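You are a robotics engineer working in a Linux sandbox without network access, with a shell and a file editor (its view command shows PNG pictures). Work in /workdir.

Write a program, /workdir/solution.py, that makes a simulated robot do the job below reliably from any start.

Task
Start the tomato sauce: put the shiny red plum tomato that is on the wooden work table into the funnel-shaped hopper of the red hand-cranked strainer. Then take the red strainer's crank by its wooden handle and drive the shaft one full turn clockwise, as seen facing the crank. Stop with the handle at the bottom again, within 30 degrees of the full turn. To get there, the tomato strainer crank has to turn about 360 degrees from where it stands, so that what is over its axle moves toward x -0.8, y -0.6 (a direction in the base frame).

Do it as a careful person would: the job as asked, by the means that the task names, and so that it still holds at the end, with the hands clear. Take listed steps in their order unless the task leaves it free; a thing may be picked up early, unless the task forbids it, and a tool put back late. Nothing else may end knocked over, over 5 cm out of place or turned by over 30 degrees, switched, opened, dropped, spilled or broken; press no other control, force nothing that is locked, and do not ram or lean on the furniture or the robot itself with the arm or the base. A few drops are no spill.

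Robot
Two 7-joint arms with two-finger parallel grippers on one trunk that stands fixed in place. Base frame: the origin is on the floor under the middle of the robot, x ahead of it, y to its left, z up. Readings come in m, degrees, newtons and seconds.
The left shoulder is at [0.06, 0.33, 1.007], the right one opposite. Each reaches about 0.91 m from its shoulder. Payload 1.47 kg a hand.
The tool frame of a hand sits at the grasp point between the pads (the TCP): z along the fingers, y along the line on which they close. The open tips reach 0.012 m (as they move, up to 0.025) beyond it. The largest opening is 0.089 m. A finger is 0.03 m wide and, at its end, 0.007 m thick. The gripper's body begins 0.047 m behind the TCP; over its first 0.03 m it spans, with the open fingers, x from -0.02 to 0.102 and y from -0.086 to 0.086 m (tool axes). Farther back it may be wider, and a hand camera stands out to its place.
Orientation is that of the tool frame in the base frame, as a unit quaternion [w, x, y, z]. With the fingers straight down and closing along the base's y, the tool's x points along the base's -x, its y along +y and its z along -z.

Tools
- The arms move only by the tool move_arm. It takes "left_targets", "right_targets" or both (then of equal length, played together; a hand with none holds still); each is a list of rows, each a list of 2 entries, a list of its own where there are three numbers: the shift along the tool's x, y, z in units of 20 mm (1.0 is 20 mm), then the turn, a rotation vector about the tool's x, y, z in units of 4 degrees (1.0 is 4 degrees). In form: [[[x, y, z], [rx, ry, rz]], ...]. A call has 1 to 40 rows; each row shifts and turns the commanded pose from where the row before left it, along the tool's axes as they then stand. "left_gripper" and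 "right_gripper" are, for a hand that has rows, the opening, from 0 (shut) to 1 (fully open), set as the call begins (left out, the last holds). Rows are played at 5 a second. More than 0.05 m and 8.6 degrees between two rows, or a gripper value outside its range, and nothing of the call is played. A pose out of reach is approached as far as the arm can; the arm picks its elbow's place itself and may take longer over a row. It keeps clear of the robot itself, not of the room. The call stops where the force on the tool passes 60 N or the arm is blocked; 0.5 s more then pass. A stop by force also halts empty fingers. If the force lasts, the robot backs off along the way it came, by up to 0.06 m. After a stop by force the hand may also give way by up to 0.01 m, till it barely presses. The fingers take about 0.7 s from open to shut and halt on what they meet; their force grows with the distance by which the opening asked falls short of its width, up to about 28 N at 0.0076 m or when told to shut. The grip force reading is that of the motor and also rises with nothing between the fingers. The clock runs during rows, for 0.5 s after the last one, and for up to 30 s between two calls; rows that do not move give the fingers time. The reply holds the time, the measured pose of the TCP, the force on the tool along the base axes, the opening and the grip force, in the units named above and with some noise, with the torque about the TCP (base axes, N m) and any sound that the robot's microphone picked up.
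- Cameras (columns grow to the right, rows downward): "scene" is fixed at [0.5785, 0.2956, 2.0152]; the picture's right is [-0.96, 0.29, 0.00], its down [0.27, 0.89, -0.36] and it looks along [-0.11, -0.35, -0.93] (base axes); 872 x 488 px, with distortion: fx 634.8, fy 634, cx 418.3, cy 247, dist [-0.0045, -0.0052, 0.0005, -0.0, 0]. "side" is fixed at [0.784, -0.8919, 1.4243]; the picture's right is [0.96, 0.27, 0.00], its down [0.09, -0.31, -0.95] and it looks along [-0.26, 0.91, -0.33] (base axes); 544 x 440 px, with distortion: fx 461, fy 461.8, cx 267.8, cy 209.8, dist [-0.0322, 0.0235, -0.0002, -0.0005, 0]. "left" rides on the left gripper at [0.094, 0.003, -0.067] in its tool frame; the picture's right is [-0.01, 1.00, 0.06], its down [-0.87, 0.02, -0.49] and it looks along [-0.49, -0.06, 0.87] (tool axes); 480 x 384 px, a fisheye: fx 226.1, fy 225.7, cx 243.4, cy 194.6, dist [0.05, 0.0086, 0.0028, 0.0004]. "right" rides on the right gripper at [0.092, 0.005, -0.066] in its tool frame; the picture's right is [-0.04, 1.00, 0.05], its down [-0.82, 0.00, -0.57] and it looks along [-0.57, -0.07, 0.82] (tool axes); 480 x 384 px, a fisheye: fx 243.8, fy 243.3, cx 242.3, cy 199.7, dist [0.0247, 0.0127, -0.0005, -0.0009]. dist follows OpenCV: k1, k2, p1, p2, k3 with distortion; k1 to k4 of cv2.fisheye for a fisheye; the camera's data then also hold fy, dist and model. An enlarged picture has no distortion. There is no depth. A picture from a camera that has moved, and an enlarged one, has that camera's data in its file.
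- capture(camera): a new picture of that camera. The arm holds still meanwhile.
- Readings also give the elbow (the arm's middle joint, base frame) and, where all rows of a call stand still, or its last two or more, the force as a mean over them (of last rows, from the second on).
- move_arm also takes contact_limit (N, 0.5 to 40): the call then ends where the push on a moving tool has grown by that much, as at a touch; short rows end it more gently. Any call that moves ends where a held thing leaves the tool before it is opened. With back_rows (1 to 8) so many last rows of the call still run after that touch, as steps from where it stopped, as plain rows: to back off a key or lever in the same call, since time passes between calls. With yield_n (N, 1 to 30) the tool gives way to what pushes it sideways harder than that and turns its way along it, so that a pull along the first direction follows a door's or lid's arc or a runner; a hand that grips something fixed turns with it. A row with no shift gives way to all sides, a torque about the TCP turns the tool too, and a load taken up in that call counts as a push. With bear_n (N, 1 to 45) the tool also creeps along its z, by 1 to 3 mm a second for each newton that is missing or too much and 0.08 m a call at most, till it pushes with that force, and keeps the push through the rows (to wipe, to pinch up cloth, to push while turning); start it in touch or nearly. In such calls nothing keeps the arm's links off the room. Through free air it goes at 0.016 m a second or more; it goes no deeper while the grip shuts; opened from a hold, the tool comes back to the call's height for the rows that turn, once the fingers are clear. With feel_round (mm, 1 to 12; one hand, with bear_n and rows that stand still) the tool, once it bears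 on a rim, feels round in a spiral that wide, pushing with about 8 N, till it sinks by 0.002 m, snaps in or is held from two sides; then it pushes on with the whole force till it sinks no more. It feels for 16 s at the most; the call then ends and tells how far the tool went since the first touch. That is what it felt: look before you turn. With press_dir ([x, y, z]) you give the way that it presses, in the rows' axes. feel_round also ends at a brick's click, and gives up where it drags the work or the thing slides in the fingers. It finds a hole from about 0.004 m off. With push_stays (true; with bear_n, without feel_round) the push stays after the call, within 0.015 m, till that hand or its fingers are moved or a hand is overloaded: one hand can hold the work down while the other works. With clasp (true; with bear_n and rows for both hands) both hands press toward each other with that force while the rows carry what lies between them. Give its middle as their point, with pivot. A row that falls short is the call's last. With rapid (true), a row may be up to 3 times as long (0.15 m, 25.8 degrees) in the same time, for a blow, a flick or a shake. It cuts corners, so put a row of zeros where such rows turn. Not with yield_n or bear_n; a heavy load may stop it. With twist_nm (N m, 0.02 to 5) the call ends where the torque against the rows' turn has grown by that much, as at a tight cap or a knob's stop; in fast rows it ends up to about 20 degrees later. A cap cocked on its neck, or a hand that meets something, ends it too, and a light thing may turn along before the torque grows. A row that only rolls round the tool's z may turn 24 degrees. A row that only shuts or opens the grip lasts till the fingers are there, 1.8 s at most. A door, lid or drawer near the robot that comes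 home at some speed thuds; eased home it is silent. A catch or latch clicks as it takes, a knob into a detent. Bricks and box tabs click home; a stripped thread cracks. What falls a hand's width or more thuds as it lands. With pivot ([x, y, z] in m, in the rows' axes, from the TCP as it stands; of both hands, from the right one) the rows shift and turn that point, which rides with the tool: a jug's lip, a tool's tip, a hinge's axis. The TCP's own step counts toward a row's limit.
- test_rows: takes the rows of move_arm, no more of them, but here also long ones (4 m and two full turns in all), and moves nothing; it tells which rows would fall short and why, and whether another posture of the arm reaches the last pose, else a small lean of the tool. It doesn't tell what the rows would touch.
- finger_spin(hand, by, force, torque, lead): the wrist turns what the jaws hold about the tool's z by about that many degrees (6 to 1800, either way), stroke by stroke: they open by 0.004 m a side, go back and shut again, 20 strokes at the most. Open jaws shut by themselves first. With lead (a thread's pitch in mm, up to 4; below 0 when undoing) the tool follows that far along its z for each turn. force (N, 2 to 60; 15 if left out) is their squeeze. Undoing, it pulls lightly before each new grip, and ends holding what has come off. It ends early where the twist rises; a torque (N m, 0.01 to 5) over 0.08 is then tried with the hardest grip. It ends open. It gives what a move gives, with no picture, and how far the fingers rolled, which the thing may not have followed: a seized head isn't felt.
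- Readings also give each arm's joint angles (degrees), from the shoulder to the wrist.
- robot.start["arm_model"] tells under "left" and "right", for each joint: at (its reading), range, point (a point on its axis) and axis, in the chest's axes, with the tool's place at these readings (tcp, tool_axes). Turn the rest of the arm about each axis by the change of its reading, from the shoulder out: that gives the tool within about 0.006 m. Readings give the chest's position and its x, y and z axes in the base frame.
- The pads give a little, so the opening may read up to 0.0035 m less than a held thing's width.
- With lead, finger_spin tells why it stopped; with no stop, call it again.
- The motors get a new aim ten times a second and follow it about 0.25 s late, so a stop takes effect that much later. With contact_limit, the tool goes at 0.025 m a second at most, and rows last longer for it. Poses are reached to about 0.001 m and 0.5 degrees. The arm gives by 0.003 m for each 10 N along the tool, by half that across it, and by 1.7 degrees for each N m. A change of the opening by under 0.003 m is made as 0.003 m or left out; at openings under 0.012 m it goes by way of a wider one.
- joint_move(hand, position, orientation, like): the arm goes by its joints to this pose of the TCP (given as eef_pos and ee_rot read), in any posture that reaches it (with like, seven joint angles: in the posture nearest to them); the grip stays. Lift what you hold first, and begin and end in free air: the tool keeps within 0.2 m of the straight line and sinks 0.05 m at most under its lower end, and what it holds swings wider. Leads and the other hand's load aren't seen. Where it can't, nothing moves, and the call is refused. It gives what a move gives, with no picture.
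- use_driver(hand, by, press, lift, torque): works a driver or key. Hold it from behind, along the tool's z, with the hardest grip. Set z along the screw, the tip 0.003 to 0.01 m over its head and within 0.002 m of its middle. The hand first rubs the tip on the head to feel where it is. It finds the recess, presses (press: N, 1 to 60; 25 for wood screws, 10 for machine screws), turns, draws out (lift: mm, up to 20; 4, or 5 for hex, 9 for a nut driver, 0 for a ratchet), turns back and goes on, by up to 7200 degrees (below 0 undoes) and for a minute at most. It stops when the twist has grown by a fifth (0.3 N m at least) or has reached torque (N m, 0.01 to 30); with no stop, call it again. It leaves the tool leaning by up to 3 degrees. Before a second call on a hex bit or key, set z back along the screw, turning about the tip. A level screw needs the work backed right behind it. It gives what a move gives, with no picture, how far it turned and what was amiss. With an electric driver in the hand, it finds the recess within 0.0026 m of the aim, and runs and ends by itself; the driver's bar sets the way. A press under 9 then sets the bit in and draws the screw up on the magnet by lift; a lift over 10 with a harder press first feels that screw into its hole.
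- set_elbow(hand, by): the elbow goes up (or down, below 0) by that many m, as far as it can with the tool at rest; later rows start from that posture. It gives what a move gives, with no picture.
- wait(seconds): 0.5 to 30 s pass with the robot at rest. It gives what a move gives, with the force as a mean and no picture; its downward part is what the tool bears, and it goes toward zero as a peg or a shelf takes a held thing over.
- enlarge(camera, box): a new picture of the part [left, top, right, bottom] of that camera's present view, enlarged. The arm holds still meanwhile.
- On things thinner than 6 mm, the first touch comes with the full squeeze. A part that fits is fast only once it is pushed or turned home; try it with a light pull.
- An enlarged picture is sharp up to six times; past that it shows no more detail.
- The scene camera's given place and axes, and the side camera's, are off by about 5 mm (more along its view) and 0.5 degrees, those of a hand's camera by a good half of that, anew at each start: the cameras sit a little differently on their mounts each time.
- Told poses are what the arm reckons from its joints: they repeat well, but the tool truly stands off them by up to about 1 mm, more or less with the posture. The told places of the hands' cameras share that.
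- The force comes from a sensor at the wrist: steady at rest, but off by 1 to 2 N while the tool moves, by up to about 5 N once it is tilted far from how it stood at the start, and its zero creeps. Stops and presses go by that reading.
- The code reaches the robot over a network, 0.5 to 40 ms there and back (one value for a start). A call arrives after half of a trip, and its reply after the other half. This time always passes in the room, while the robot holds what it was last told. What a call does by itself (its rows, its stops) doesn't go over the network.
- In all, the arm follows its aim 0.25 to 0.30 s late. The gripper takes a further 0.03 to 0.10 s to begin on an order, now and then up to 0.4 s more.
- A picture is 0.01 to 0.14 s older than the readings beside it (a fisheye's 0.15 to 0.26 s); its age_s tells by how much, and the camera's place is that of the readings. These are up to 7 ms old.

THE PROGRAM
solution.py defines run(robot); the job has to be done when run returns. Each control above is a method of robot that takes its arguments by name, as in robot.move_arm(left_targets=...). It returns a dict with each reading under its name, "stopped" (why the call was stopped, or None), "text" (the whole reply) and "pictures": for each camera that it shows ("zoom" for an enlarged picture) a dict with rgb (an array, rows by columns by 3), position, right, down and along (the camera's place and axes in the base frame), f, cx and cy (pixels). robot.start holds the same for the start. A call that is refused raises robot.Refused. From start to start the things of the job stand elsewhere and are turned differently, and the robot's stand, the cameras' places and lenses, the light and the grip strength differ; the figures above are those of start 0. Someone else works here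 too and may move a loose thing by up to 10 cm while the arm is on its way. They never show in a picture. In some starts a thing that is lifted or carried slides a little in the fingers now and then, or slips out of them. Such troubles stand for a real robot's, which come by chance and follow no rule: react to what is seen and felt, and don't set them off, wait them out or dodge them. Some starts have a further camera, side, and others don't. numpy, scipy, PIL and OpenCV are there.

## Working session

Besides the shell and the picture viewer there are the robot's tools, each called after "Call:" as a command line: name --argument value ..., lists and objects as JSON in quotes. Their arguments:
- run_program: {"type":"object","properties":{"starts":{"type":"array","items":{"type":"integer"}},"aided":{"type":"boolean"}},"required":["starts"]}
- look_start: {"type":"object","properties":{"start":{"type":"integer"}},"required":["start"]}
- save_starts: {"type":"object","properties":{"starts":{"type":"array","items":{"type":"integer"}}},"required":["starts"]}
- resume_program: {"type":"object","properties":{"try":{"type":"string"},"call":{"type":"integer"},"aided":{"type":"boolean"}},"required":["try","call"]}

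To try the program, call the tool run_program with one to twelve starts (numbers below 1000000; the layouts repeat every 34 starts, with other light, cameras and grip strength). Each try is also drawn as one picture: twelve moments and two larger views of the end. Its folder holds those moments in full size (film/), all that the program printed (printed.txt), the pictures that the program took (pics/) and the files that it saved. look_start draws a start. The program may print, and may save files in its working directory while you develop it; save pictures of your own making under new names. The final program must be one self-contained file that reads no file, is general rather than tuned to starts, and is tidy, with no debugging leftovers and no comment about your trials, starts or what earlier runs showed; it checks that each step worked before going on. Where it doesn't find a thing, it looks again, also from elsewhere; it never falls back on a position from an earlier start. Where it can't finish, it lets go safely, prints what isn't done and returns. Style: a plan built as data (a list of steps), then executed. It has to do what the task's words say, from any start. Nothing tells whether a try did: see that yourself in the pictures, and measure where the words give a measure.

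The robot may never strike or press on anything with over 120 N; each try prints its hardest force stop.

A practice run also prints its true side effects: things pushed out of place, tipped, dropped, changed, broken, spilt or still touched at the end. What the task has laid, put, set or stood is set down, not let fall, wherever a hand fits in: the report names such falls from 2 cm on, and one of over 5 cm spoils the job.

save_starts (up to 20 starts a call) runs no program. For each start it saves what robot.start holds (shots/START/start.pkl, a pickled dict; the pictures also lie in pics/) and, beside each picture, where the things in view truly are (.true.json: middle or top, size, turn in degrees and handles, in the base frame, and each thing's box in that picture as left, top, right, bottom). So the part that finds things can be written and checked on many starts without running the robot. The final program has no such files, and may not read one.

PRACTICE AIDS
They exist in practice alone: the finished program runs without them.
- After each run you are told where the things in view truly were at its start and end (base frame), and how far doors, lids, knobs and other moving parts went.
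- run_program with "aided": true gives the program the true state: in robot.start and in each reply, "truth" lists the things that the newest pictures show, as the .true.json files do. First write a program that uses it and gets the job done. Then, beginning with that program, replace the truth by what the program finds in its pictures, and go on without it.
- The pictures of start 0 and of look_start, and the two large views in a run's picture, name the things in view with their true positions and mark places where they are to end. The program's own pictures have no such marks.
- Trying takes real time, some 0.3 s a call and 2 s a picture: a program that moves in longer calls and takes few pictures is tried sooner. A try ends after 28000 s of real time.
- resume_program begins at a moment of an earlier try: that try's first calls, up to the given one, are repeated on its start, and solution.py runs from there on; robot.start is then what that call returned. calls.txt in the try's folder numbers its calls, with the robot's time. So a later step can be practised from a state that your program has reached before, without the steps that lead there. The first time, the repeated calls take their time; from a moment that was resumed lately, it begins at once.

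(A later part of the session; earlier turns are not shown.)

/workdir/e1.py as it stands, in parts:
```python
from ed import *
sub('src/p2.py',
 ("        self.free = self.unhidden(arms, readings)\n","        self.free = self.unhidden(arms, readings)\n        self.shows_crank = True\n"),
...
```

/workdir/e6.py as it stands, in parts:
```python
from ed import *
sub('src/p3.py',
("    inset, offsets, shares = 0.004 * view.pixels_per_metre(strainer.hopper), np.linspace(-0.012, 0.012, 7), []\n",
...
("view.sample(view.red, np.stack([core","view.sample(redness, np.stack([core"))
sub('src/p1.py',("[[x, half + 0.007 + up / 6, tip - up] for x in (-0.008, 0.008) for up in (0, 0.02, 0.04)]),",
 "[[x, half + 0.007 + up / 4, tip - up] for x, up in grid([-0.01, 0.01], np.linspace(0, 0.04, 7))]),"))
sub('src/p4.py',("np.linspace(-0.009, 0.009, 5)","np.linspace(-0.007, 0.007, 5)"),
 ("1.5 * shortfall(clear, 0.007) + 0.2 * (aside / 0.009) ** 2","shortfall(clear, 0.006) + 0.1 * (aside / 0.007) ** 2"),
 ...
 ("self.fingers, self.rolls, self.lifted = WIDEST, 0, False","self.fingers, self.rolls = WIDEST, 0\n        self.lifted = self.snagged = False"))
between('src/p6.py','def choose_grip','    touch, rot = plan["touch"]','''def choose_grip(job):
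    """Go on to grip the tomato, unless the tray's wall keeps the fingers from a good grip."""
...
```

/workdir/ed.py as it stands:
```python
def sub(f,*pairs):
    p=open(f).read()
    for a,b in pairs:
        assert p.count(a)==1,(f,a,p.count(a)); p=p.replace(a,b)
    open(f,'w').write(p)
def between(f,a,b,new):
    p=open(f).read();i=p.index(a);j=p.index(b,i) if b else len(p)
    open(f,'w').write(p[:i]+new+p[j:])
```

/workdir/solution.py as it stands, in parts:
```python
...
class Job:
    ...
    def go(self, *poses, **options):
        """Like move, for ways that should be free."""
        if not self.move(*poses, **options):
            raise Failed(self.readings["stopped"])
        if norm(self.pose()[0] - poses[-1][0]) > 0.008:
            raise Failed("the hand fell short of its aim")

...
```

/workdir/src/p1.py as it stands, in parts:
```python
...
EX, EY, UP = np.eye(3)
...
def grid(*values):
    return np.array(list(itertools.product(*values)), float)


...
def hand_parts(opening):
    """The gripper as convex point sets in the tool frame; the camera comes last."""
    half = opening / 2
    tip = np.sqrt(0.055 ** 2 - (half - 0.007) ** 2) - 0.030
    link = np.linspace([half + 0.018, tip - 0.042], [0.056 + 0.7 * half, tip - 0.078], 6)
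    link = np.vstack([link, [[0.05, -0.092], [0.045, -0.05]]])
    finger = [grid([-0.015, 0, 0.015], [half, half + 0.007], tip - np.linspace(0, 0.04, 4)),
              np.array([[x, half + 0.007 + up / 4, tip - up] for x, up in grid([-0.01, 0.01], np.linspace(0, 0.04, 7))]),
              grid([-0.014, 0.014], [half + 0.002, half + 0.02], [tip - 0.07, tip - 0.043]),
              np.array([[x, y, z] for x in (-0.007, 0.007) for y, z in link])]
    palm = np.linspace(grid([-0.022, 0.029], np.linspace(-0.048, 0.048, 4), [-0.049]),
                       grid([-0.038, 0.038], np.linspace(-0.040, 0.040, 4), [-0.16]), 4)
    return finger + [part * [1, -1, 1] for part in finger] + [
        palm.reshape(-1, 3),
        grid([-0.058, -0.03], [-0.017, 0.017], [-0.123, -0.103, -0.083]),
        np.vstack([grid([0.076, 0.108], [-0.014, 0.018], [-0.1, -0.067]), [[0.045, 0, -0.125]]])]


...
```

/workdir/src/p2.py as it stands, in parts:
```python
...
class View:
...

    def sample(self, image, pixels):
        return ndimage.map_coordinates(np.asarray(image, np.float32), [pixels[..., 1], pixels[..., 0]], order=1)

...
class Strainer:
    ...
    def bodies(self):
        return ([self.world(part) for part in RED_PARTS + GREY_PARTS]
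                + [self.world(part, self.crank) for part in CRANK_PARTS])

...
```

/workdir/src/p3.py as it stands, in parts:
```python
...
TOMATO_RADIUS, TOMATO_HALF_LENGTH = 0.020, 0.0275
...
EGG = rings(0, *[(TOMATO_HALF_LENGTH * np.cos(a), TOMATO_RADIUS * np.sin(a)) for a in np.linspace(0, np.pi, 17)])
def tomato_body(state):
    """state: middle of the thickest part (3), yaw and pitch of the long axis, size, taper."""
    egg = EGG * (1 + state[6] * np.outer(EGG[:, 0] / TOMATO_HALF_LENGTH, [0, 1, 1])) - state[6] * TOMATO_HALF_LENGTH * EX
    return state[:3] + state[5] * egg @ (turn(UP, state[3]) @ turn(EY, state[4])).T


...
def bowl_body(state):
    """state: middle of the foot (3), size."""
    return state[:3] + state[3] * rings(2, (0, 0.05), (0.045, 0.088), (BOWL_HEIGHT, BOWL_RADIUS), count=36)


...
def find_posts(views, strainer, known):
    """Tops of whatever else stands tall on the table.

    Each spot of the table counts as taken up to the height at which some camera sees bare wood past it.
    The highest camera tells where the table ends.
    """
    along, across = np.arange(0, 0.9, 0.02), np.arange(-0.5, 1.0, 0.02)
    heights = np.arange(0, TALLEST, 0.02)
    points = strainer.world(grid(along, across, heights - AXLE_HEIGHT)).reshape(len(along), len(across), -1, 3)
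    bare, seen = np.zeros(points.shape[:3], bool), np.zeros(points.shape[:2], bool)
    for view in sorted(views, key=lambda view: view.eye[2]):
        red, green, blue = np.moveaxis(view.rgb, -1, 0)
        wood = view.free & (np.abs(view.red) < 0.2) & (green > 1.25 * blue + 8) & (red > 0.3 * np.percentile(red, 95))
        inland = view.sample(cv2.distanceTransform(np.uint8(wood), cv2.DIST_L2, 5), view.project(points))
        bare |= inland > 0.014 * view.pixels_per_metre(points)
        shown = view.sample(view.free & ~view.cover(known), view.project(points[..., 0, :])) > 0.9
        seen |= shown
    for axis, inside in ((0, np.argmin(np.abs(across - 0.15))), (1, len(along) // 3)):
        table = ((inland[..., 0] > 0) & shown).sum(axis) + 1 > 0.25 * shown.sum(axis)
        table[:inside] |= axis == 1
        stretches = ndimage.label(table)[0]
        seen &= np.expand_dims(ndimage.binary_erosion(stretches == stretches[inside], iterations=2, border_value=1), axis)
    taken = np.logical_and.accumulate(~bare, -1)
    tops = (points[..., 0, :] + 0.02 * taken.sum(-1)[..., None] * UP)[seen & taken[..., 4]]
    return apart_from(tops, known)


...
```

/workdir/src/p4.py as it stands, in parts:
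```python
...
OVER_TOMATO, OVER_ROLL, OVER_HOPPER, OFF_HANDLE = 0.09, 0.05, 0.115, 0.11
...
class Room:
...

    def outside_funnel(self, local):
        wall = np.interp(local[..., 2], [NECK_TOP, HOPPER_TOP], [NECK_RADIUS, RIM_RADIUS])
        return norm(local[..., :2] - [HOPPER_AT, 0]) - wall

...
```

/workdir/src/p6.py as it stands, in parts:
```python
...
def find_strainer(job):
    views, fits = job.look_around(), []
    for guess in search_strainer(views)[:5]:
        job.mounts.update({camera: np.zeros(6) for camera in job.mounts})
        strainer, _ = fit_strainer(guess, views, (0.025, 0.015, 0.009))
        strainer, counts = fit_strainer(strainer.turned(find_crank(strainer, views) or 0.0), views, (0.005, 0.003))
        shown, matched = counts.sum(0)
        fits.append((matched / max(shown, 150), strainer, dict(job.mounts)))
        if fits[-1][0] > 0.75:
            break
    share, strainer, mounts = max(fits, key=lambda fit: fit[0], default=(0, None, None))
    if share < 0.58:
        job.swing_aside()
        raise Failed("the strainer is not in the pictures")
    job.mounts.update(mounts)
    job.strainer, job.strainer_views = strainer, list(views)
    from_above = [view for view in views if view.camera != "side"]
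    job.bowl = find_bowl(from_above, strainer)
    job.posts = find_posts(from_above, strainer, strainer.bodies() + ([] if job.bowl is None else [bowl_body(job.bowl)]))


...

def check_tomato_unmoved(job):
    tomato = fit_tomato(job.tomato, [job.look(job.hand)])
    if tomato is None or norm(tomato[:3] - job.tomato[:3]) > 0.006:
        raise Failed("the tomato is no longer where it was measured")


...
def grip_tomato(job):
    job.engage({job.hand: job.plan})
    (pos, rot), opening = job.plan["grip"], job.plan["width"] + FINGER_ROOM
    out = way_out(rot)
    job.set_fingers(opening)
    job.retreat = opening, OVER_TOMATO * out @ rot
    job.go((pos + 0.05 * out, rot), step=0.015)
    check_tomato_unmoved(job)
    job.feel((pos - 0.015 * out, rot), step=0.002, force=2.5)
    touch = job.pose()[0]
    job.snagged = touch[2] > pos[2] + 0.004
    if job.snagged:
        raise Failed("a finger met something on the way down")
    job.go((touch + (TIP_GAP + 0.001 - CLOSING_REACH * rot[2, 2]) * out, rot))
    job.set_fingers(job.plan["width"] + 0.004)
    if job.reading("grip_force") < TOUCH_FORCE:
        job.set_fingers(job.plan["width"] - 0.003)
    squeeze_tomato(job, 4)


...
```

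View /workdir/runs/024_start280/film.png

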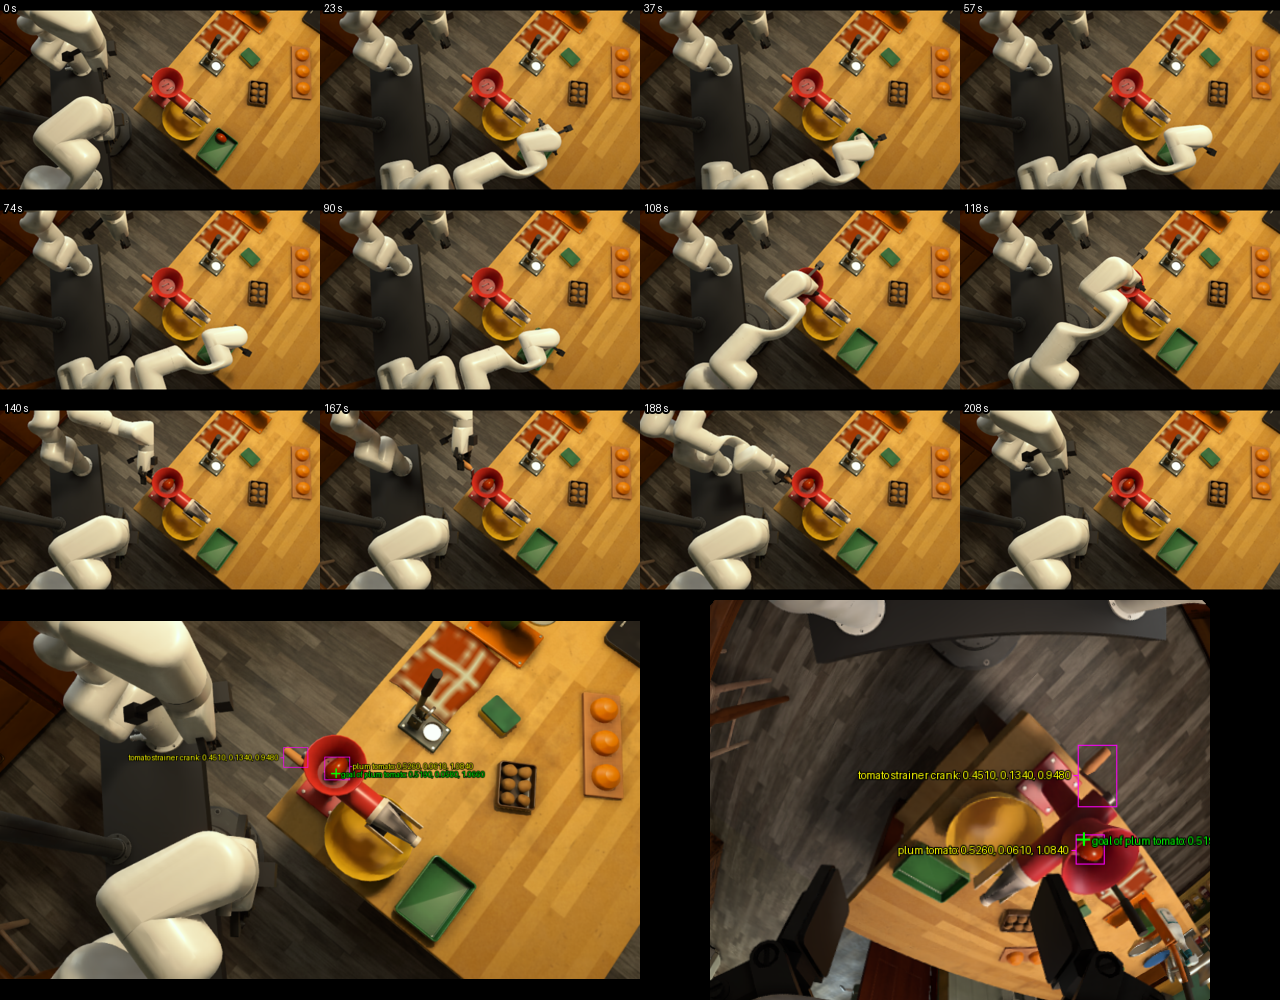

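```bash
cd /workdir && export OMP_NUM_THREADS=1 && python - <<'E'
from ed import *
sub('src/p6.py',
('''    job.retreat = opening, OVER_TOMATO * out @ rot
    job.go((pos + 0.05 * out, rot), step=0.015)
    check_tomato_unmoved(job)
''','''    check_tomato_unmoved(job)
    job.retreat = opening, OVER_TOMATO * out @ rot
    job.go((pos + 0.05 * out, rot), step=0.015)
'''),
('''    job.posts = find_posts(from_above, strainer, strainer.bodies() + ([] if job.bowl is None else [bowl_body(job.bowl)]))
''','''    known = strainer.bodies() + ([] if job.bowl is None else [bowl_body(job.bowl)])
    job.posts = find_posts(from_above, strainer, known)
'''))
sub('src/p1.py',
('''    finger = [grid([-0.015, 0, 0.015], [half, half + 0.007], tip - np.linspace(0, 0.04, 4)),
              np.array([[x, half + 0.007 + up / 4, tip - up] for x, up in grid([-0.01, 0.01], np.linspace(0, 0.04, 7))]),
''','''    rib = [[x, half + 0.007 + up / 4, tip - up] for x, up in grid([-0.01, 0.01], np.linspace(0, 0.04, 7))]
    finger = [grid([-0.015, 0, 0.015], [half, half + 0.007], tip - np.linspace(0, 0.04, 4)),
              np.array(rib),
'''))
sub('src/p3.py',
('''    egg = EGG * (1 + state[6] * np.outer(EGG[:, 0] / TOMATO_HALF_LENGTH, [0, 1, 1])) - state[6] * TOMATO_HALF_LENGTH * EX
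''','''    taper = state[6]
    egg = EGG * (1 + taper * np.outer(EGG[:, 0] / TOMATO_HALF_LENGTH, [0, 1, 1])) - taper * TOMATO_HALF_LENGTH * EX
'''),
('''        seen &= np.expand_dims(ndimage.binary_erosion(stretches == stretches[inside], iterations=2, border_value=1), axis)
''','''        table = ndimage.binary_erosion(stretches == stretches[inside], iterations=2, border_value=1)
        seen &= np.expand_dims(table, axis)
'''))
sub('src/p2.py',('    def sample(self, image, pixels):','    @staticmethod\n    def sample(image, pixels):'))
sub('src/p4.py',('    def outside_funnel(self, local):','    @staticmethod\n    def outside_funnel(local):'))
E
cat src/p*.py > solution.py; awk 'length>120{print FNR": "length}' solution.py; python -c "import solution"; grep -nE "open\(|pickle|Spy|trace" solution.py; tail -22 solution.py; md5sum solution.py
```

```text
    ("take the hands away", clear_hands, clear_hands),
]
TRIES = 4


def run(robot):
    job = Job(robot)
    names, actions, fallbacks = zip(*PLAN)
    failures, at = [0] * len(PLAN), 0
    while at < len(PLAN):
        try:
            following = actions[at](job)
            at = actions.index(following) if following else at + 1
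        except (Failed, robot.Refused, ValueError, cv2.error) as why:
            print(f"Could not {names[at]}: {why}")
            job.let_go()
            failures[at] += 1
            if failures[at] == TRIES:
                print("Not done: " + "; ".join(names[at:]) + ".")
                return
            at = actions.index(fallbacks[at])
    print("The tomato is in the hopper and the crank has made one full turn.")
9fc73f85fa9c55e8689e7f4d4a6c1917  solution.py
```

Call:
run_program --starts '[1020,1021,1022,1023,1024,1025,1026,1027,1028,1029,1030,1031]'

```text
start 1020: the program ran to its end; ended at 163 s after 84 calls; force stops 0; side effects: none; picture: runs/025_start1020/film.png
truly, at the start (base frame, m): plum tomato middle [0.828, -0.204, 0.881], turned -136.0 degrees; tomato strainer hopper top [0.513, 0.084, 1.066], turned 40.0 degrees; tomato strainer crank middle [0.448, 0.163, 0.948], turned to 0.0 degrees (shut 0.0, open 360.0)
truly, at the end (base frame, m): plum tomato middle [0.515, 0.085, 1.086], turned -64.0 degrees; tomato strainer hopper top [0.513, 0.084, 1.066], turned 40.0 degrees; tomato strainer crank middle [0.449, 0.164, 0.948], turned to 361.7 degrees (shut 0.0, open 360.0)
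truly, parts that move: tomato strainer crank turns from 0 (shut) to 360 (open) degrees: 0 at the start, 0 to 361.7 on the way, 361.7 at the end; nutcracker lever turns from 0 (shut) to 85 (open) degrees: -0 at the start, -0 to -0 on the way, -0 at the end
The tomato is in the hopper and the crank has made one full turn.

start 1021: the program ran to its end; ended at 195 s after 101 calls; force stops 0; side effects: none; picture: runs/025_start1021/film.png
truly, at the start (base frame, m): plum tomato middle [0.847, -0.235, 0.884], turned -141.0 degrees; tomato strainer hopper top [0.48, 0.134, 1.07], turned 46.0 degrees; tomato strainer crank middle [0.407, 0.206, 0.952], turned to 0.0 degrees (shut 0.0, open 360.0)
truly, at the end (base frame, m): plum tomato middle [0.486, 0.136, 1.087], turned -73.0 degrees; tomato strainer hopper top [0.48, 0.134, 1.07], turned 46.0 degrees; tomato strainer crank middle [0.411, 0.21, 0.952], turned to 363.7 degrees (shut 0.0, open 360.0)
truly, parts that move: tomato strainer crank turns from 0 (shut) to 360 (open) degrees: 0 at the start, 0 to 363.7 on the way, 363.7 at the end; nutcracker lever turns from 0 (shut) to 85 (open) degrees: -0 at the start, -0 to -0 on the way, -0 at the end
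The tomato is in the hopper and the crank has made one full turn.

start 1022: the program ran to its end; ended at 163 s after 85 calls; force stops 0; side effects: none; picture: runs/025_start1022/film.png
truly, at the start (base frame, m): plum tomato middle [0.742, -0.082, 0.878], turned -126.0 degrees; tomato strainer hopper top [0.466, 0.164, 1.064], turned 49.0 degrees; tomato strainer crank middle [0.389, 0.231, 0.946], turned to 0.0 degrees (shut 0.0, open 360.0)
truly, at the end (base frame, m): plum tomato middle [0.474, 0.171, 1.083], turned -43.0 degrees; tomato strainer hopper top [0.466, 0.164, 1.064], turned 49.0 degrees; tomato strainer crank middle [0.391, 0.233, 0.946], turned to 361.5 degrees (shut 0.0, open 360.0)
truly, parts that move: tomato strainer crank turns from 0 (shut) to 360 (open) degrees: 0 at the start, -0.5 to 361.5 on the way, 361.5 at the end; nutcracker lever turns from 0 (shut) to 85 (open) degrees: -0 at the start, -0 to -0 on the way, -0 at the end
The tomato is in the hopper and the crank has made one full turn.

start 1023: the program ran to its end; ended at 194 s after 100 calls; force stops 0; side effects: none; picture: runs/025_start1023/film.png
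truly, at the start (base frame, m): plum tomato middle [0.802, -0.24, 0.882], turned -145.0 degrees; tomato strainer hopper top [0.47, 0.122, 1.067], turned 44.0 degrees; tomato strainer crank middle [0.4, 0.196, 0.949], turned to 0.0 degrees (shut 0.0, open 360.0)
truly, at the end (base frame, m): plum tomato middle [0.475, 0.125, 1.086], turned -44.0 degrees; tomato strainer hopper top [0.47, 0.122, 1.067], turned 44.0 degrees; tomato strainer crank middle [0.402, 0.199, 0.949], turned to 362.6 degrees (shut 0.0, open 360.0)
truly, parts that move: tomato strainer crank turns from 0 (shut) to 360 (open) degrees: 0 at the start, 0 to 362.6 on the way, 362.6 at the end; nutcracker lever turns from 0 (shut) to 85 (open) degrees: -0 at the start, -0 to -0 on the way, -0 at the end
The tomato is in the hopper and the crank has made one full turn.

start 1024: the program ran to its end; ended at 161 s after 86 calls; force stops 0; side effects: none; picture: runs/025_start1024/film.png
truly, at the start (base frame, m): plum tomato middle [0.73, -0.159, 0.877], turned -132.0 degrees; tomato strainer hopper top [0.471, 0.114, 1.064], turned 46.0 degrees; tomato strainer crank middle [0.398, 0.186, 0.945], turned to 0.0 degrees (shut 0.0, open 360.0)
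truly, at the end (base frame, m): plum tomato middle [0.477, 0.12, 1.082], turned -45.0 degrees; tomato strainer hopper top [0.471, 0.114, 1.064], turned 46.0 degrees; tomato strainer crank middle [0.401, 0.189, 0.945], turned to 362.7 degrees (shut 0.0, open 360.0)
truly, parts that move: tomato strainer crank turns from 0 (shut) to 360 (open) degrees: 0 at the start, 0 to 362.7 on the way, 362.7 at the end; nutcracker lever turns from 0 (shut) to 85 (open) degrees: -0 at the start, -0 to -0 on the way, -0 at the end
The tomato is in the hopper and the crank has made one full turn.

start 1025: the program ran to its end; ended at 163 s after 86 calls; force stops 0; side effects: none; picture: runs/025_start1025/film.png
truly, at the start (base frame, m): plum tomato middle [0.729, -0.556, 0.878], turned -145.0 degrees; tomato strainer hopper top [0.373, -0.103, 1.064], turned 38.0 degrees; tomato strainer crank middle [0.309, -0.023, 0.946], turned to 0.0 degrees (shut 0.0, open 360.0)
truly, at the end (base frame, m): plum tomato middle [0.375, -0.103, 1.083], turned -149.0 degrees; tomato strainer hopper top [0.373, -0.103, 1.064], turned 38.0 degrees; tomato strainer crank middle [0.312, -0.021, 0.946], turned to 362.6 degrees (shut 0.0, open 360.0); nutcracker lever middle [0.637, 0.046, 1.027], turned to -0.0 degrees (shut 0.0, open 85.0); sauce bowl middle [0.468, -0.313, 0.9], turned 61.0 degrees
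truly, parts that move: tomato strainer crank turns from 0 (shut) to 360 (open) degrees: 0 at the start, -0.8 to 362.7 on the way, 362.6 at the end; nutcracker lever turns from 0 (shut) to 85 (open) degrees: -0 at the start, -0 to -0 on the way, -0 at the end
The tomato is in the hopper and the crank has made one full turn.

start 1026: the program ran to its end; ended at 191 s after 103 calls; force stops 0; side effects: none; picture: runs/025_start1026/film.png
truly, at the start (base frame, m): plum tomato middle [0.826, -0.284, 0.894], turned -133.0 degrees; tomato strainer hopper top [0.473, 0.094, 1.079], turned 41.0 degrees; tomato strainer crank middle [0.406, 0.172, 0.96], turned to 0.0 degrees (shut 0.0, open 360.0)
truly, at the end (base frame, m): plum tomato middle [0.47, 0.092, 1.099], turned -45.0 degrees; tomato strainer hopper top [0.473, 0.094, 1.079], turned 41.0 degrees; tomato strainer crank middle [0.41, 0.175, 0.96], turned to 363.4 degrees (shut 0.0, open 360.0)
truly, parts that move: tomato strainer crank turns from 0 (shut) to 360 (open) degrees: 0 at the start, 0 to 363.4 on the way, 363.4 at the end; nutcracker lever turns from 0 (shut) to 85 (open) degrees: -0 at the start, -0 to -0 on the way, -0 at the end
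The tomato is in the hopper and the crank has made one full turn.

start 1027: the program ran to its end; ended at 185 s after 101 calls; force stops 0; side effects: none; picture: runs/025_start1027/film.png
truly, at the start (base frame, m): plum tomato middle [0.76, 0.487, 0.892], turned -47.0 degrees; tomato strainer hopper top [0.459, 0.186, 1.078], turned 128.0 degrees; tomato strainer crank middle [0.379, 0.123, 0.959], turned to 0.0 degrees (shut 0.0, open 360.0); nutcracker lever middle [0.31, 0.451, 1.041], turned to -0.0 degrees (shut 0.0, open 85.0)
truly, at the end (base frame, m): plum tomato middle [0.451, 0.184, 1.095], turned -41.0 degrees; tomato strainer hopper top [0.459, 0.186, 1.078], turned 128.0 degrees; tomato strainer crank middle [0.377, 0.126, 0.96], turned to 362.5 degrees (shut 0.0, open 360.0); nutcracker lever middle [0.31, 0.451, 1.041], turned to -0.0 degrees (shut 0.0, open 85.0)
truly, parts that move: tomato strainer crank turns from 0 (shut) to 360 (open) degrees: 0 at the start, 0 to 362.5 on the way, 362.5 at the end; nutcracker lever turns from 0 (shut) to 85 (open) degrees: -0 at the start, -0 to -0 on the way, -0 at the end
The tomato is in the hopper and the crank has made one full turn.

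start 1028: the program ran to its end; ended at 194 s after 101 calls; force stops 0; side effects: none; picture: runs/025_start1028/film.png
truly, at the start (base frame, m): plum tomato middle [0.766, -0.199, 0.881], turned -140.0 degrees; tomato strainer hopper top [0.519, 0.058, 1.066], turned 43.0 degrees; tomato strainer crank middle [0.449, 0.133, 0.948], turned to 0.0 degrees (shut 0.0, open 360.0)
truly, at the end (base frame, m): plum tomato middle [0.523, 0.06, 1.084], turned -61.0 degrees; tomato strainer hopper top [0.519, 0.058, 1.066], turned 43.0 degrees; tomato strainer crank middle [0.453, 0.136, 0.948], turned to 362.9 degrees (shut 0.0, open 360.0)
truly, parts that move: tomato strainer crank turns from 0 (shut) to 360 (open) degrees: 0 at the start, 0 to 362.9 on the way, 362.9 at the end; nutcracker lever turns from 0 (shut) to 85 (open) degrees: -0 at the start, -0 to -0 on the way, -0 at the end
The tomato is in the hopper and the crank has made one full turn.

start 1029: the program ran to its end; ended at 166 s after 86 calls; force stops 0; side effects: none; picture: runs/025_start1029/film.png
truly, at the start (base frame, m): plum tomato middle [0.904, -0.335, 0.891], turned -134.0 degrees; tomato strainer hopper top [0.508, 0.083, 1.077], turned 44.0 degrees; tomato strainer crank middle [0.437, 0.157, 0.959], turned to 0.0 degrees (shut 0.0, open 360.0)
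truly, at the end (base frame, m): plum tomato middle [0.507, 0.08, 1.096], turned -50.0 degrees; tomato strainer hopper top [0.508, 0.083, 1.077], turned 44.0 degrees; tomato strainer crank middle [0.441, 0.16, 0.959], turned to 363.2 degrees (shut 0.0, open 360.0)
truly, parts that move: tomato strainer crank turns from 0 (shut) to 360 (open) degrees: 0 at the start, 0 to 363.2 on the way, 363.2 at the end; nutcracker lever turns from 0 (shut) to 85 (open) degrees: -0 at the start, -0 to -0 on the way, -0 at the end
The tomato is in the hopper and the crank has made one full turn.

start 1030: the program ran to its end; ended at 162 s after 84 calls; force stops 0; side effects: none; picture: runs/025_start1030/film.png
truly, at the start (base frame, m): plum tomato middle [0.881, -0.164, 0.876], turned -130.0 degrees; tomato strainer hopper top [0.523, 0.155, 1.061], turned 50.0 degrees; tomato strainer crank middle [0.445, 0.221, 0.942], turned to 0.0 degrees (shut 0.0, open 360.0)
truly, at the end (base frame, m): plum tomato middle [0.525, 0.153, 1.08], turned -48.0 degrees; tomato strainer hopper top [0.523, 0.155, 1.061], turned 50.0 degrees; tomato strainer crank middle [0.446, 0.222, 0.942], turned to 361.6 degrees (shut 0.0, open 360.0)
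truly, parts that move: tomato strainer crank turns from 0 (shut) to 360 (open) degrees: 0 at the start, 0 to 361.6 on the way, 361.6 at the end; nutcracker lever turns from 0 (shut) to 85 (open) degrees: -0 at the start, -0 to -0 on the way, -0 at the end
The tomato is in the hopper and the crank has made one full turn.

start 1031: the program ran to its end; ended at 169 s after 87 calls; force stops 0; side effects: none; picture: runs/025_start1031/film.png
truly, at the start (base frame, m): plum tomato middle [0.902, -0.183, 0.889], turned -127.0 degrees; tomato strainer hopper top [0.52, 0.167, 1.074], turned 50.0 degrees; tomato strainer crank middle [0.442, 0.232, 0.956], turned to 0.0 degrees (shut 0.0, open 360.0)
truly, at the end (base frame, m): plum tomato middle [0.518, 0.162, 1.094], turned -56.0 degrees; tomato strainer hopper top [0.52, 0.167, 1.074], turned 50.0 degrees; tomato strainer crank middle [0.444, 0.235, 0.956], turned to 362.3 degrees (shut 0.0, open 360.0)
truly, parts that move: tomato strainer crank turns from 0 (shut) to 360 (open) degrees: 0 at the start, 0 to 362.3 on the way, 362.3 at the end; nutcracker lever turns from 0 (shut) to 85 (open) degrees: -0 at the start, -0 to -0 on the way, -0 at the end
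The tomato is in the hopper and the crank has made one full turn.
```

Call:
run_program --starts '[1032,1033,1034,1035,1036,1037,1038,1039,1040,1041,1042]'

```text
start 1032: the program ran to its end; ended at 162 s after 84 calls; force stops 0; side effects: none; picture: runs/026_start1032/film.png
truly, at the start (base frame, m): plum tomato middle [0.407, -0.791, 0.882], turned -173.0 degrees; tomato strainer hopper top [0.436, -0.273, 1.067], turned -1.0 degrees; tomato strainer crank middle [0.438, -0.171, 0.949], turned to 0.0 degrees (shut 0.0, open 360.0)
truly, at the end (base frame, m): plum tomato middle [0.436, -0.277, 1.087], turned -174.0 degrees; tomato strainer hopper top [0.436, -0.273, 1.067], turned -1.0 degrees; tomato strainer crank middle [0.439, -0.171, 0.949], turned to 360.7 degrees (shut 0.0, open 360.0)
truly, parts that move: tomato strainer crank turns from 0 (shut) to 360 (open) degrees: 0 at the start, -1.6 to 360.7 on the way, 360.7 at the end; nutcracker lever turns from 0 (shut) to 85 (open) degrees: -0 at the start, -0 to -0 on the way, -0 at the end
The tomato is in the hopper and the crank has made one full turn.

start 1033: the program ran to its end; ended at 153 s after 85 calls; force stops 0; side effects: none; picture: runs/026_start1033/film.png
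truly, at the start (base frame, m): plum tomato middle [0.509, -0.748, 0.878], turned -175.0 degrees; tomato strainer hopper top [0.464, -0.241, 1.062], turned 7.0 degrees; tomato strainer crank middle [0.452, -0.139, 0.944], turned to 0.0 degrees (shut 0.0, open 360.0)
truly, at the end (base frame, m): plum tomato middle [0.462, -0.244, 1.083], turned -171.0 degrees; tomato strainer hopper top [0.464, -0.241, 1.062], turned 7.0 degrees; tomato strainer crank middle [0.454, -0.139, 0.944], turned to 361.3 degrees (shut 0.0, open 360.0)
truly, parts that move: tomato strainer crank turns from 0 (shut) to 360 (open) degrees: 0 at the start, -0.1 to 361.3 on the way, 361.3 at the end; nutcracker lever turns from 0 (shut) to 85 (open) degrees: -0 at the start, -0 to -0 on the way, -0 at the end
The tomato is in the hopper and the crank has made one full turn.

start 1034: the program ran to its end; ended at 152 s after 84 calls; force stops 0; side effects: none; picture: runs/026_start1034/film.png
truly, at the start (base frame, m): plum tomato middle [0.374, -0.89, 0.874], turned 180.0 degrees; tomato strainer hopper top [0.428, -0.272, 1.06], turned -2.0 degrees; tomato strainer crank middle [0.432, -0.17, 0.942], turned to 0.0 degrees (shut 0.0, open 360.0)
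truly, at the end (base frame, m): plum tomato middle [0.427, -0.276, 1.079], turned -174.0 degrees; tomato strainer hopper top [0.428, -0.272, 1.06], turned -2.0 degrees; tomato strainer crank middle [0.436, -0.17, 0.942], turned to 362.7 degrees (shut 0.0, open 360.0)
truly, parts that move: tomato strainer crank turns from 0 (shut) to 360 (open) degrees: 0 at the start, -0.2 to 362.7 on the way, 362.7 at the end; nutcracker lever turns from 0 (shut) to 85 (open) degrees: -0 at the start, -0 to -0 on the way, -0 at the end
The tomato is in the hopper and the crank has made one full turn.

start 1035: the program ran to its end; ended at 162 s after 86 calls; force stops 0; side effects: none; picture: runs/026_start1035/film.png
truly, at the start (base frame, m): plum tomato middle [0.831, -0.14, 0.883], turned -134.0 degrees; tomato strainer hopper top [0.473, 0.181, 1.069], turned 51.0 degrees; tomato strainer crank middle [0.394, 0.246, 0.951], turned to 0.0 degrees (shut 0.0, open 360.0)
truly, at the end (base frame, m): plum tomato middle [0.477, 0.186, 1.088], turned -57.0 degrees; tomato strainer hopper top [0.473, 0.181, 1.069], turned 51.0 degrees; tomato strainer crank middle [0.396, 0.249, 0.951], turned to 362.5 degrees (shut 0.0, open 360.0); sauce bowl middle [0.562, 0.071, 0.906], turned 34.0 degrees; nutcracker lever middle [0.699, 0.384, 1.032], turned to -0.0 degrees (shut 0.0, open 85.0)
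truly, parts that move: tomato strainer crank turns from 0 (shut) to 360 (open) degrees: 0 at the start, 0 to 362.6 on the way, 362.5 at the end; nutcracker lever turns from 0 (shut) to 85 (open) degrees: -0 at the start, -0 to -0 on the way, -0 at the end
The tomato is in the hopper and the crank has made one full turn.

start 1036: the program ran to its end; ended at 184 s after 98 calls; force stops 0; side effects: none; picture: runs/026_start1036/film.png
truly, at the start (base frame, m): plum tomato middle [0.521, -0.663, 0.892], turned -175.0 degrees; tomato strainer hopper top [0.466, -0.217, 1.077], turned 1.0 degrees; tomato strainer crank middle [0.464, -0.114, 0.959], turned to 0.0 degrees (shut 0.0, open 360.0)
truly, at the end (base frame, m): plum tomato middle [0.468, -0.223, 1.096], turned -166.0 degrees; tomato strainer hopper top [0.466, -0.217, 1.077], turned 1.0 degrees; tomato strainer crank middle [0.466, -0.114, 0.959], turned to 361.8 degrees (shut 0.0, open 360.0)
truly, parts that move: tomato strainer crank turns from 0 (shut) to 360 (open) degrees: 0 at the start, 0 to 361.8 on the way, 361.8 at the end; nutcracker lever turns from 0 (shut) to 85 (open) degrees: -0 at the start, -0 to -0 on the way, -0 at the end
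The tomato is in the hopper and the crank has made one full turn.

start 1037: the program ran to its end; ended at 166 s after 86 calls; force stops 0; side effects: none; picture: runs/026_start1037/film.png
truly, at the start (base frame, m): plum tomato middle [0.883, -0.323, 0.884], turned -133.0 degrees; tomato strainer hopper top [0.515, 0.065, 1.068], turned 43.0 degrees; tomato strainer crank middle [0.446, 0.14, 0.95], turned to 0.0 degrees (shut 0.0, open 360.0)
truly, at the end (base frame, m): plum tomato middle [0.512, 0.059, 1.087], turned -53.0 degrees; tomato strainer hopper top [0.515, 0.065, 1.068], turned 43.0 degrees; tomato strainer crank middle [0.449, 0.142, 0.95], turned to 362.8 degrees (shut 0.0, open 360.0)
truly, parts that move: tomato strainer crank turns from 0 (shut) to 360 (open) degrees: 0 at the start, 0 to 362.9 on the way, 362.8 at the end; nutcracker lever turns from 0 (shut) to 85 (open) degrees: -0 at the start, -0 to -0 on the way, -0 at the end
The tomato is in the hopper and the crank has made one full turn.

start 1038: the program ran to its end; ended at 160 s after 85 calls; force stops 0; side effects: none; picture: runs/026_start1038/film.png
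truly, at the start (base frame, m): plum tomato middle [0.745, -0.113, 0.885], turned -134.0 degrees; tomato strainer hopper top [0.477, 0.13, 1.071], turned 47.0 degrees; tomato strainer crank middle [0.402, 0.199, 0.953], turned to 0.0 degrees (shut 0.0, open 360.0)
truly, at the end (base frame, m): plum tomato middle [0.484, 0.135, 1.089], turned -52.0 degrees; tomato strainer hopper top [0.477, 0.13, 1.071], turned 47.0 degrees; tomato strainer crank middle [0.405, 0.203, 0.953], turned to 363.1 degrees (shut 0.0, open 360.0)
truly, parts that move: tomato strainer crank turns from 0 (shut) to 360 (open) degrees: 0 at the start, 0 to 363.1 on the way, 363.1 at the end; nutcracker lever turns from 0 (shut) to 85 (open) degrees: -0 at the start, -0 to -0 on the way, -0 at the end
The tomato is in the hopper and the crank has made one full turn.

start 1039: the program ran to its end; ended at 107 s after 73 calls; force stops 0; side effects: tomato dish tipped; tomato dish on the floor; plum tomato on the floor; tomato dish was pushed out of place; tomato dish was dropped, not set down; picture: runs/026_start1039/film.png
truly, at the start (base frame, m): plum tomato middle [0.542, -0.547, 0.875], turned -175.0 degrees; tomato strainer hopper top [0.478, -0.187, 1.061], turned 7.0 degrees; tomato strainer crank middle [0.466, -0.086, 0.942], turned to 0.0 degrees (shut 0.0, open 360.0)
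truly, at the end (base frame, m): tomato strainer hopper top [0.478, -0.187, 1.061], turned 7.0 degrees; tomato strainer crank middle [0.466, -0.086, 0.942], turned to 0.0 degrees (shut 0.0, open 360.0)
truly, parts that move: tomato strainer crank turns from 0 (shut) to 360 (open) degrees: 0 at the start, 0 to 0 on the way, 0 at the end; nutcracker lever turns from 0 (shut) to 85 (open) degrees: -0 at the start, -0 to -0 on the way, -0 at the end
Could not set the tomato down in the hopper: the hand fell short of its aim
Could not find the tomato: the tomato is not in the pictures
Could not find the tomato: the tomato is not in the pictures
Could not find the tomato: the tomato is not in the pictures
Could not find the tomato: the tomato is not in the pictures
Not done: find the tomato; reach over the tomato; measure the tomato; choose a grip; roll the tomato off the tray's wall; grip the tomato; carry the tomato to the hopper; set the tomato down in the hopper; see the tomato lie in the hopper; find the handle; reach for the handle; put the fingers round the handle; turn the crank once; leave the handle at the bottom; take the hands away.

start 1040: the program ran to its end; ended at 163 s after 86 calls; force stops 0; side effects: none; picture: runs/026_start1040/film.png
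truly, at the start (base frame, m): plum tomato middle [0.778, -0.098, 0.874], turned -126.0 degrees; tomato strainer hopper top [0.484, 0.147, 1.06], turned 47.0 degrees; tomato strainer crank middle [0.409, 0.216, 0.942], turned to 0.0 degrees (shut 0.0, open 360.0)
truly, at the end (base frame, m): plum tomato middle [0.486, 0.152, 1.079], turned -58.0 degrees; tomato strainer hopper top [0.484, 0.147, 1.06], turned 47.0 degrees; tomato strainer crank middle [0.411, 0.219, 0.942], turned to 362.6 degrees (shut 0.0, open 360.0)
truly, parts that move: tomato strainer crank turns from 0 (shut) to 360 (open) degrees: 0 at the start, 0 to 362.6 on the way, 362.6 at the end; nutcracker lever turns from 0 (shut) to 85 (open) degrees: -0 at the start, -0 to -0 on the way, -0 at the end
The tomato is in the hopper and the crank has made one full turn.

start 1041: the program ran to its end; ended at 163 s after 86 calls; force stops 0; side effects: none; picture: runs/026_start1041/film.png
truly, at the start (base frame, m): plum tomato middle [0.748, -0.312, 0.884], turned -139.0 degrees; tomato strainer hopper top [0.438, -0.011, 1.068], turned 38.0 degrees; tomato strainer crank middle [0.375, 0.069, 0.95], turned to 0.0 degrees (shut 0.0, open 360.0)
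truly, at the end (base frame, m): plum tomato middle [0.439, -0.013, 1.089], turned -142.0 degrees; tomato strainer hopper top [0.438, -0.011, 1.068], turned 38.0 degrees; tomato strainer crank middle [0.378, 0.071, 0.95], turned to 362.8 degrees (shut 0.0, open 360.0)
truly, parts that move: tomato strainer crank turns from 0 (shut) to 360 (open) degrees: 0 at the start, 0 to 362.8 on the way, 362.8 at the end; nutcracker lever turns from 0 (shut) to 85 (open) degrees: -0 at the start, -0 to -0 on the way, -0 at the end
The tomato is in the hopper and the crank has made one full turn.

start 1042: the program ran to its end; ended at 188 s after 101 calls; force stops 0; side effects: none; picture: runs/026_start1042/film.png
truly, at the start (base frame, m): plum tomato middle [0.745, -0.385, 0.875], turned -141.0 degrees; tomato strainer hopper top [0.399, 0.026, 1.06], turned 39.0 degrees; tomato strainer crank middle [0.334, 0.105, 0.942], turned to 0.0 degrees (shut 0.0, open 360.0)
truly, at the end (base frame, m): plum tomato middle [0.398, 0.027, 1.08], turned -131.0 degrees; tomato strainer hopper top [0.399, 0.026, 1.06], turned 39.0 degrees; tomato strainer crank middle [0.337, 0.107, 0.942], turned to 362.0 degrees (shut 0.0, open 360.0)
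truly, parts that move: tomato strainer crank turns from 0 (shut) to 360 (open) degrees: 0 at the start, 0 to 362.1 on the way, 362 at the end; nutcracker lever turns from 0 (shut) to 85 (open) degrees: -0 at the start, -0 to -0 on the way, -0 at the end
The tomato is in the hopper and the crank has made one full turn.
```

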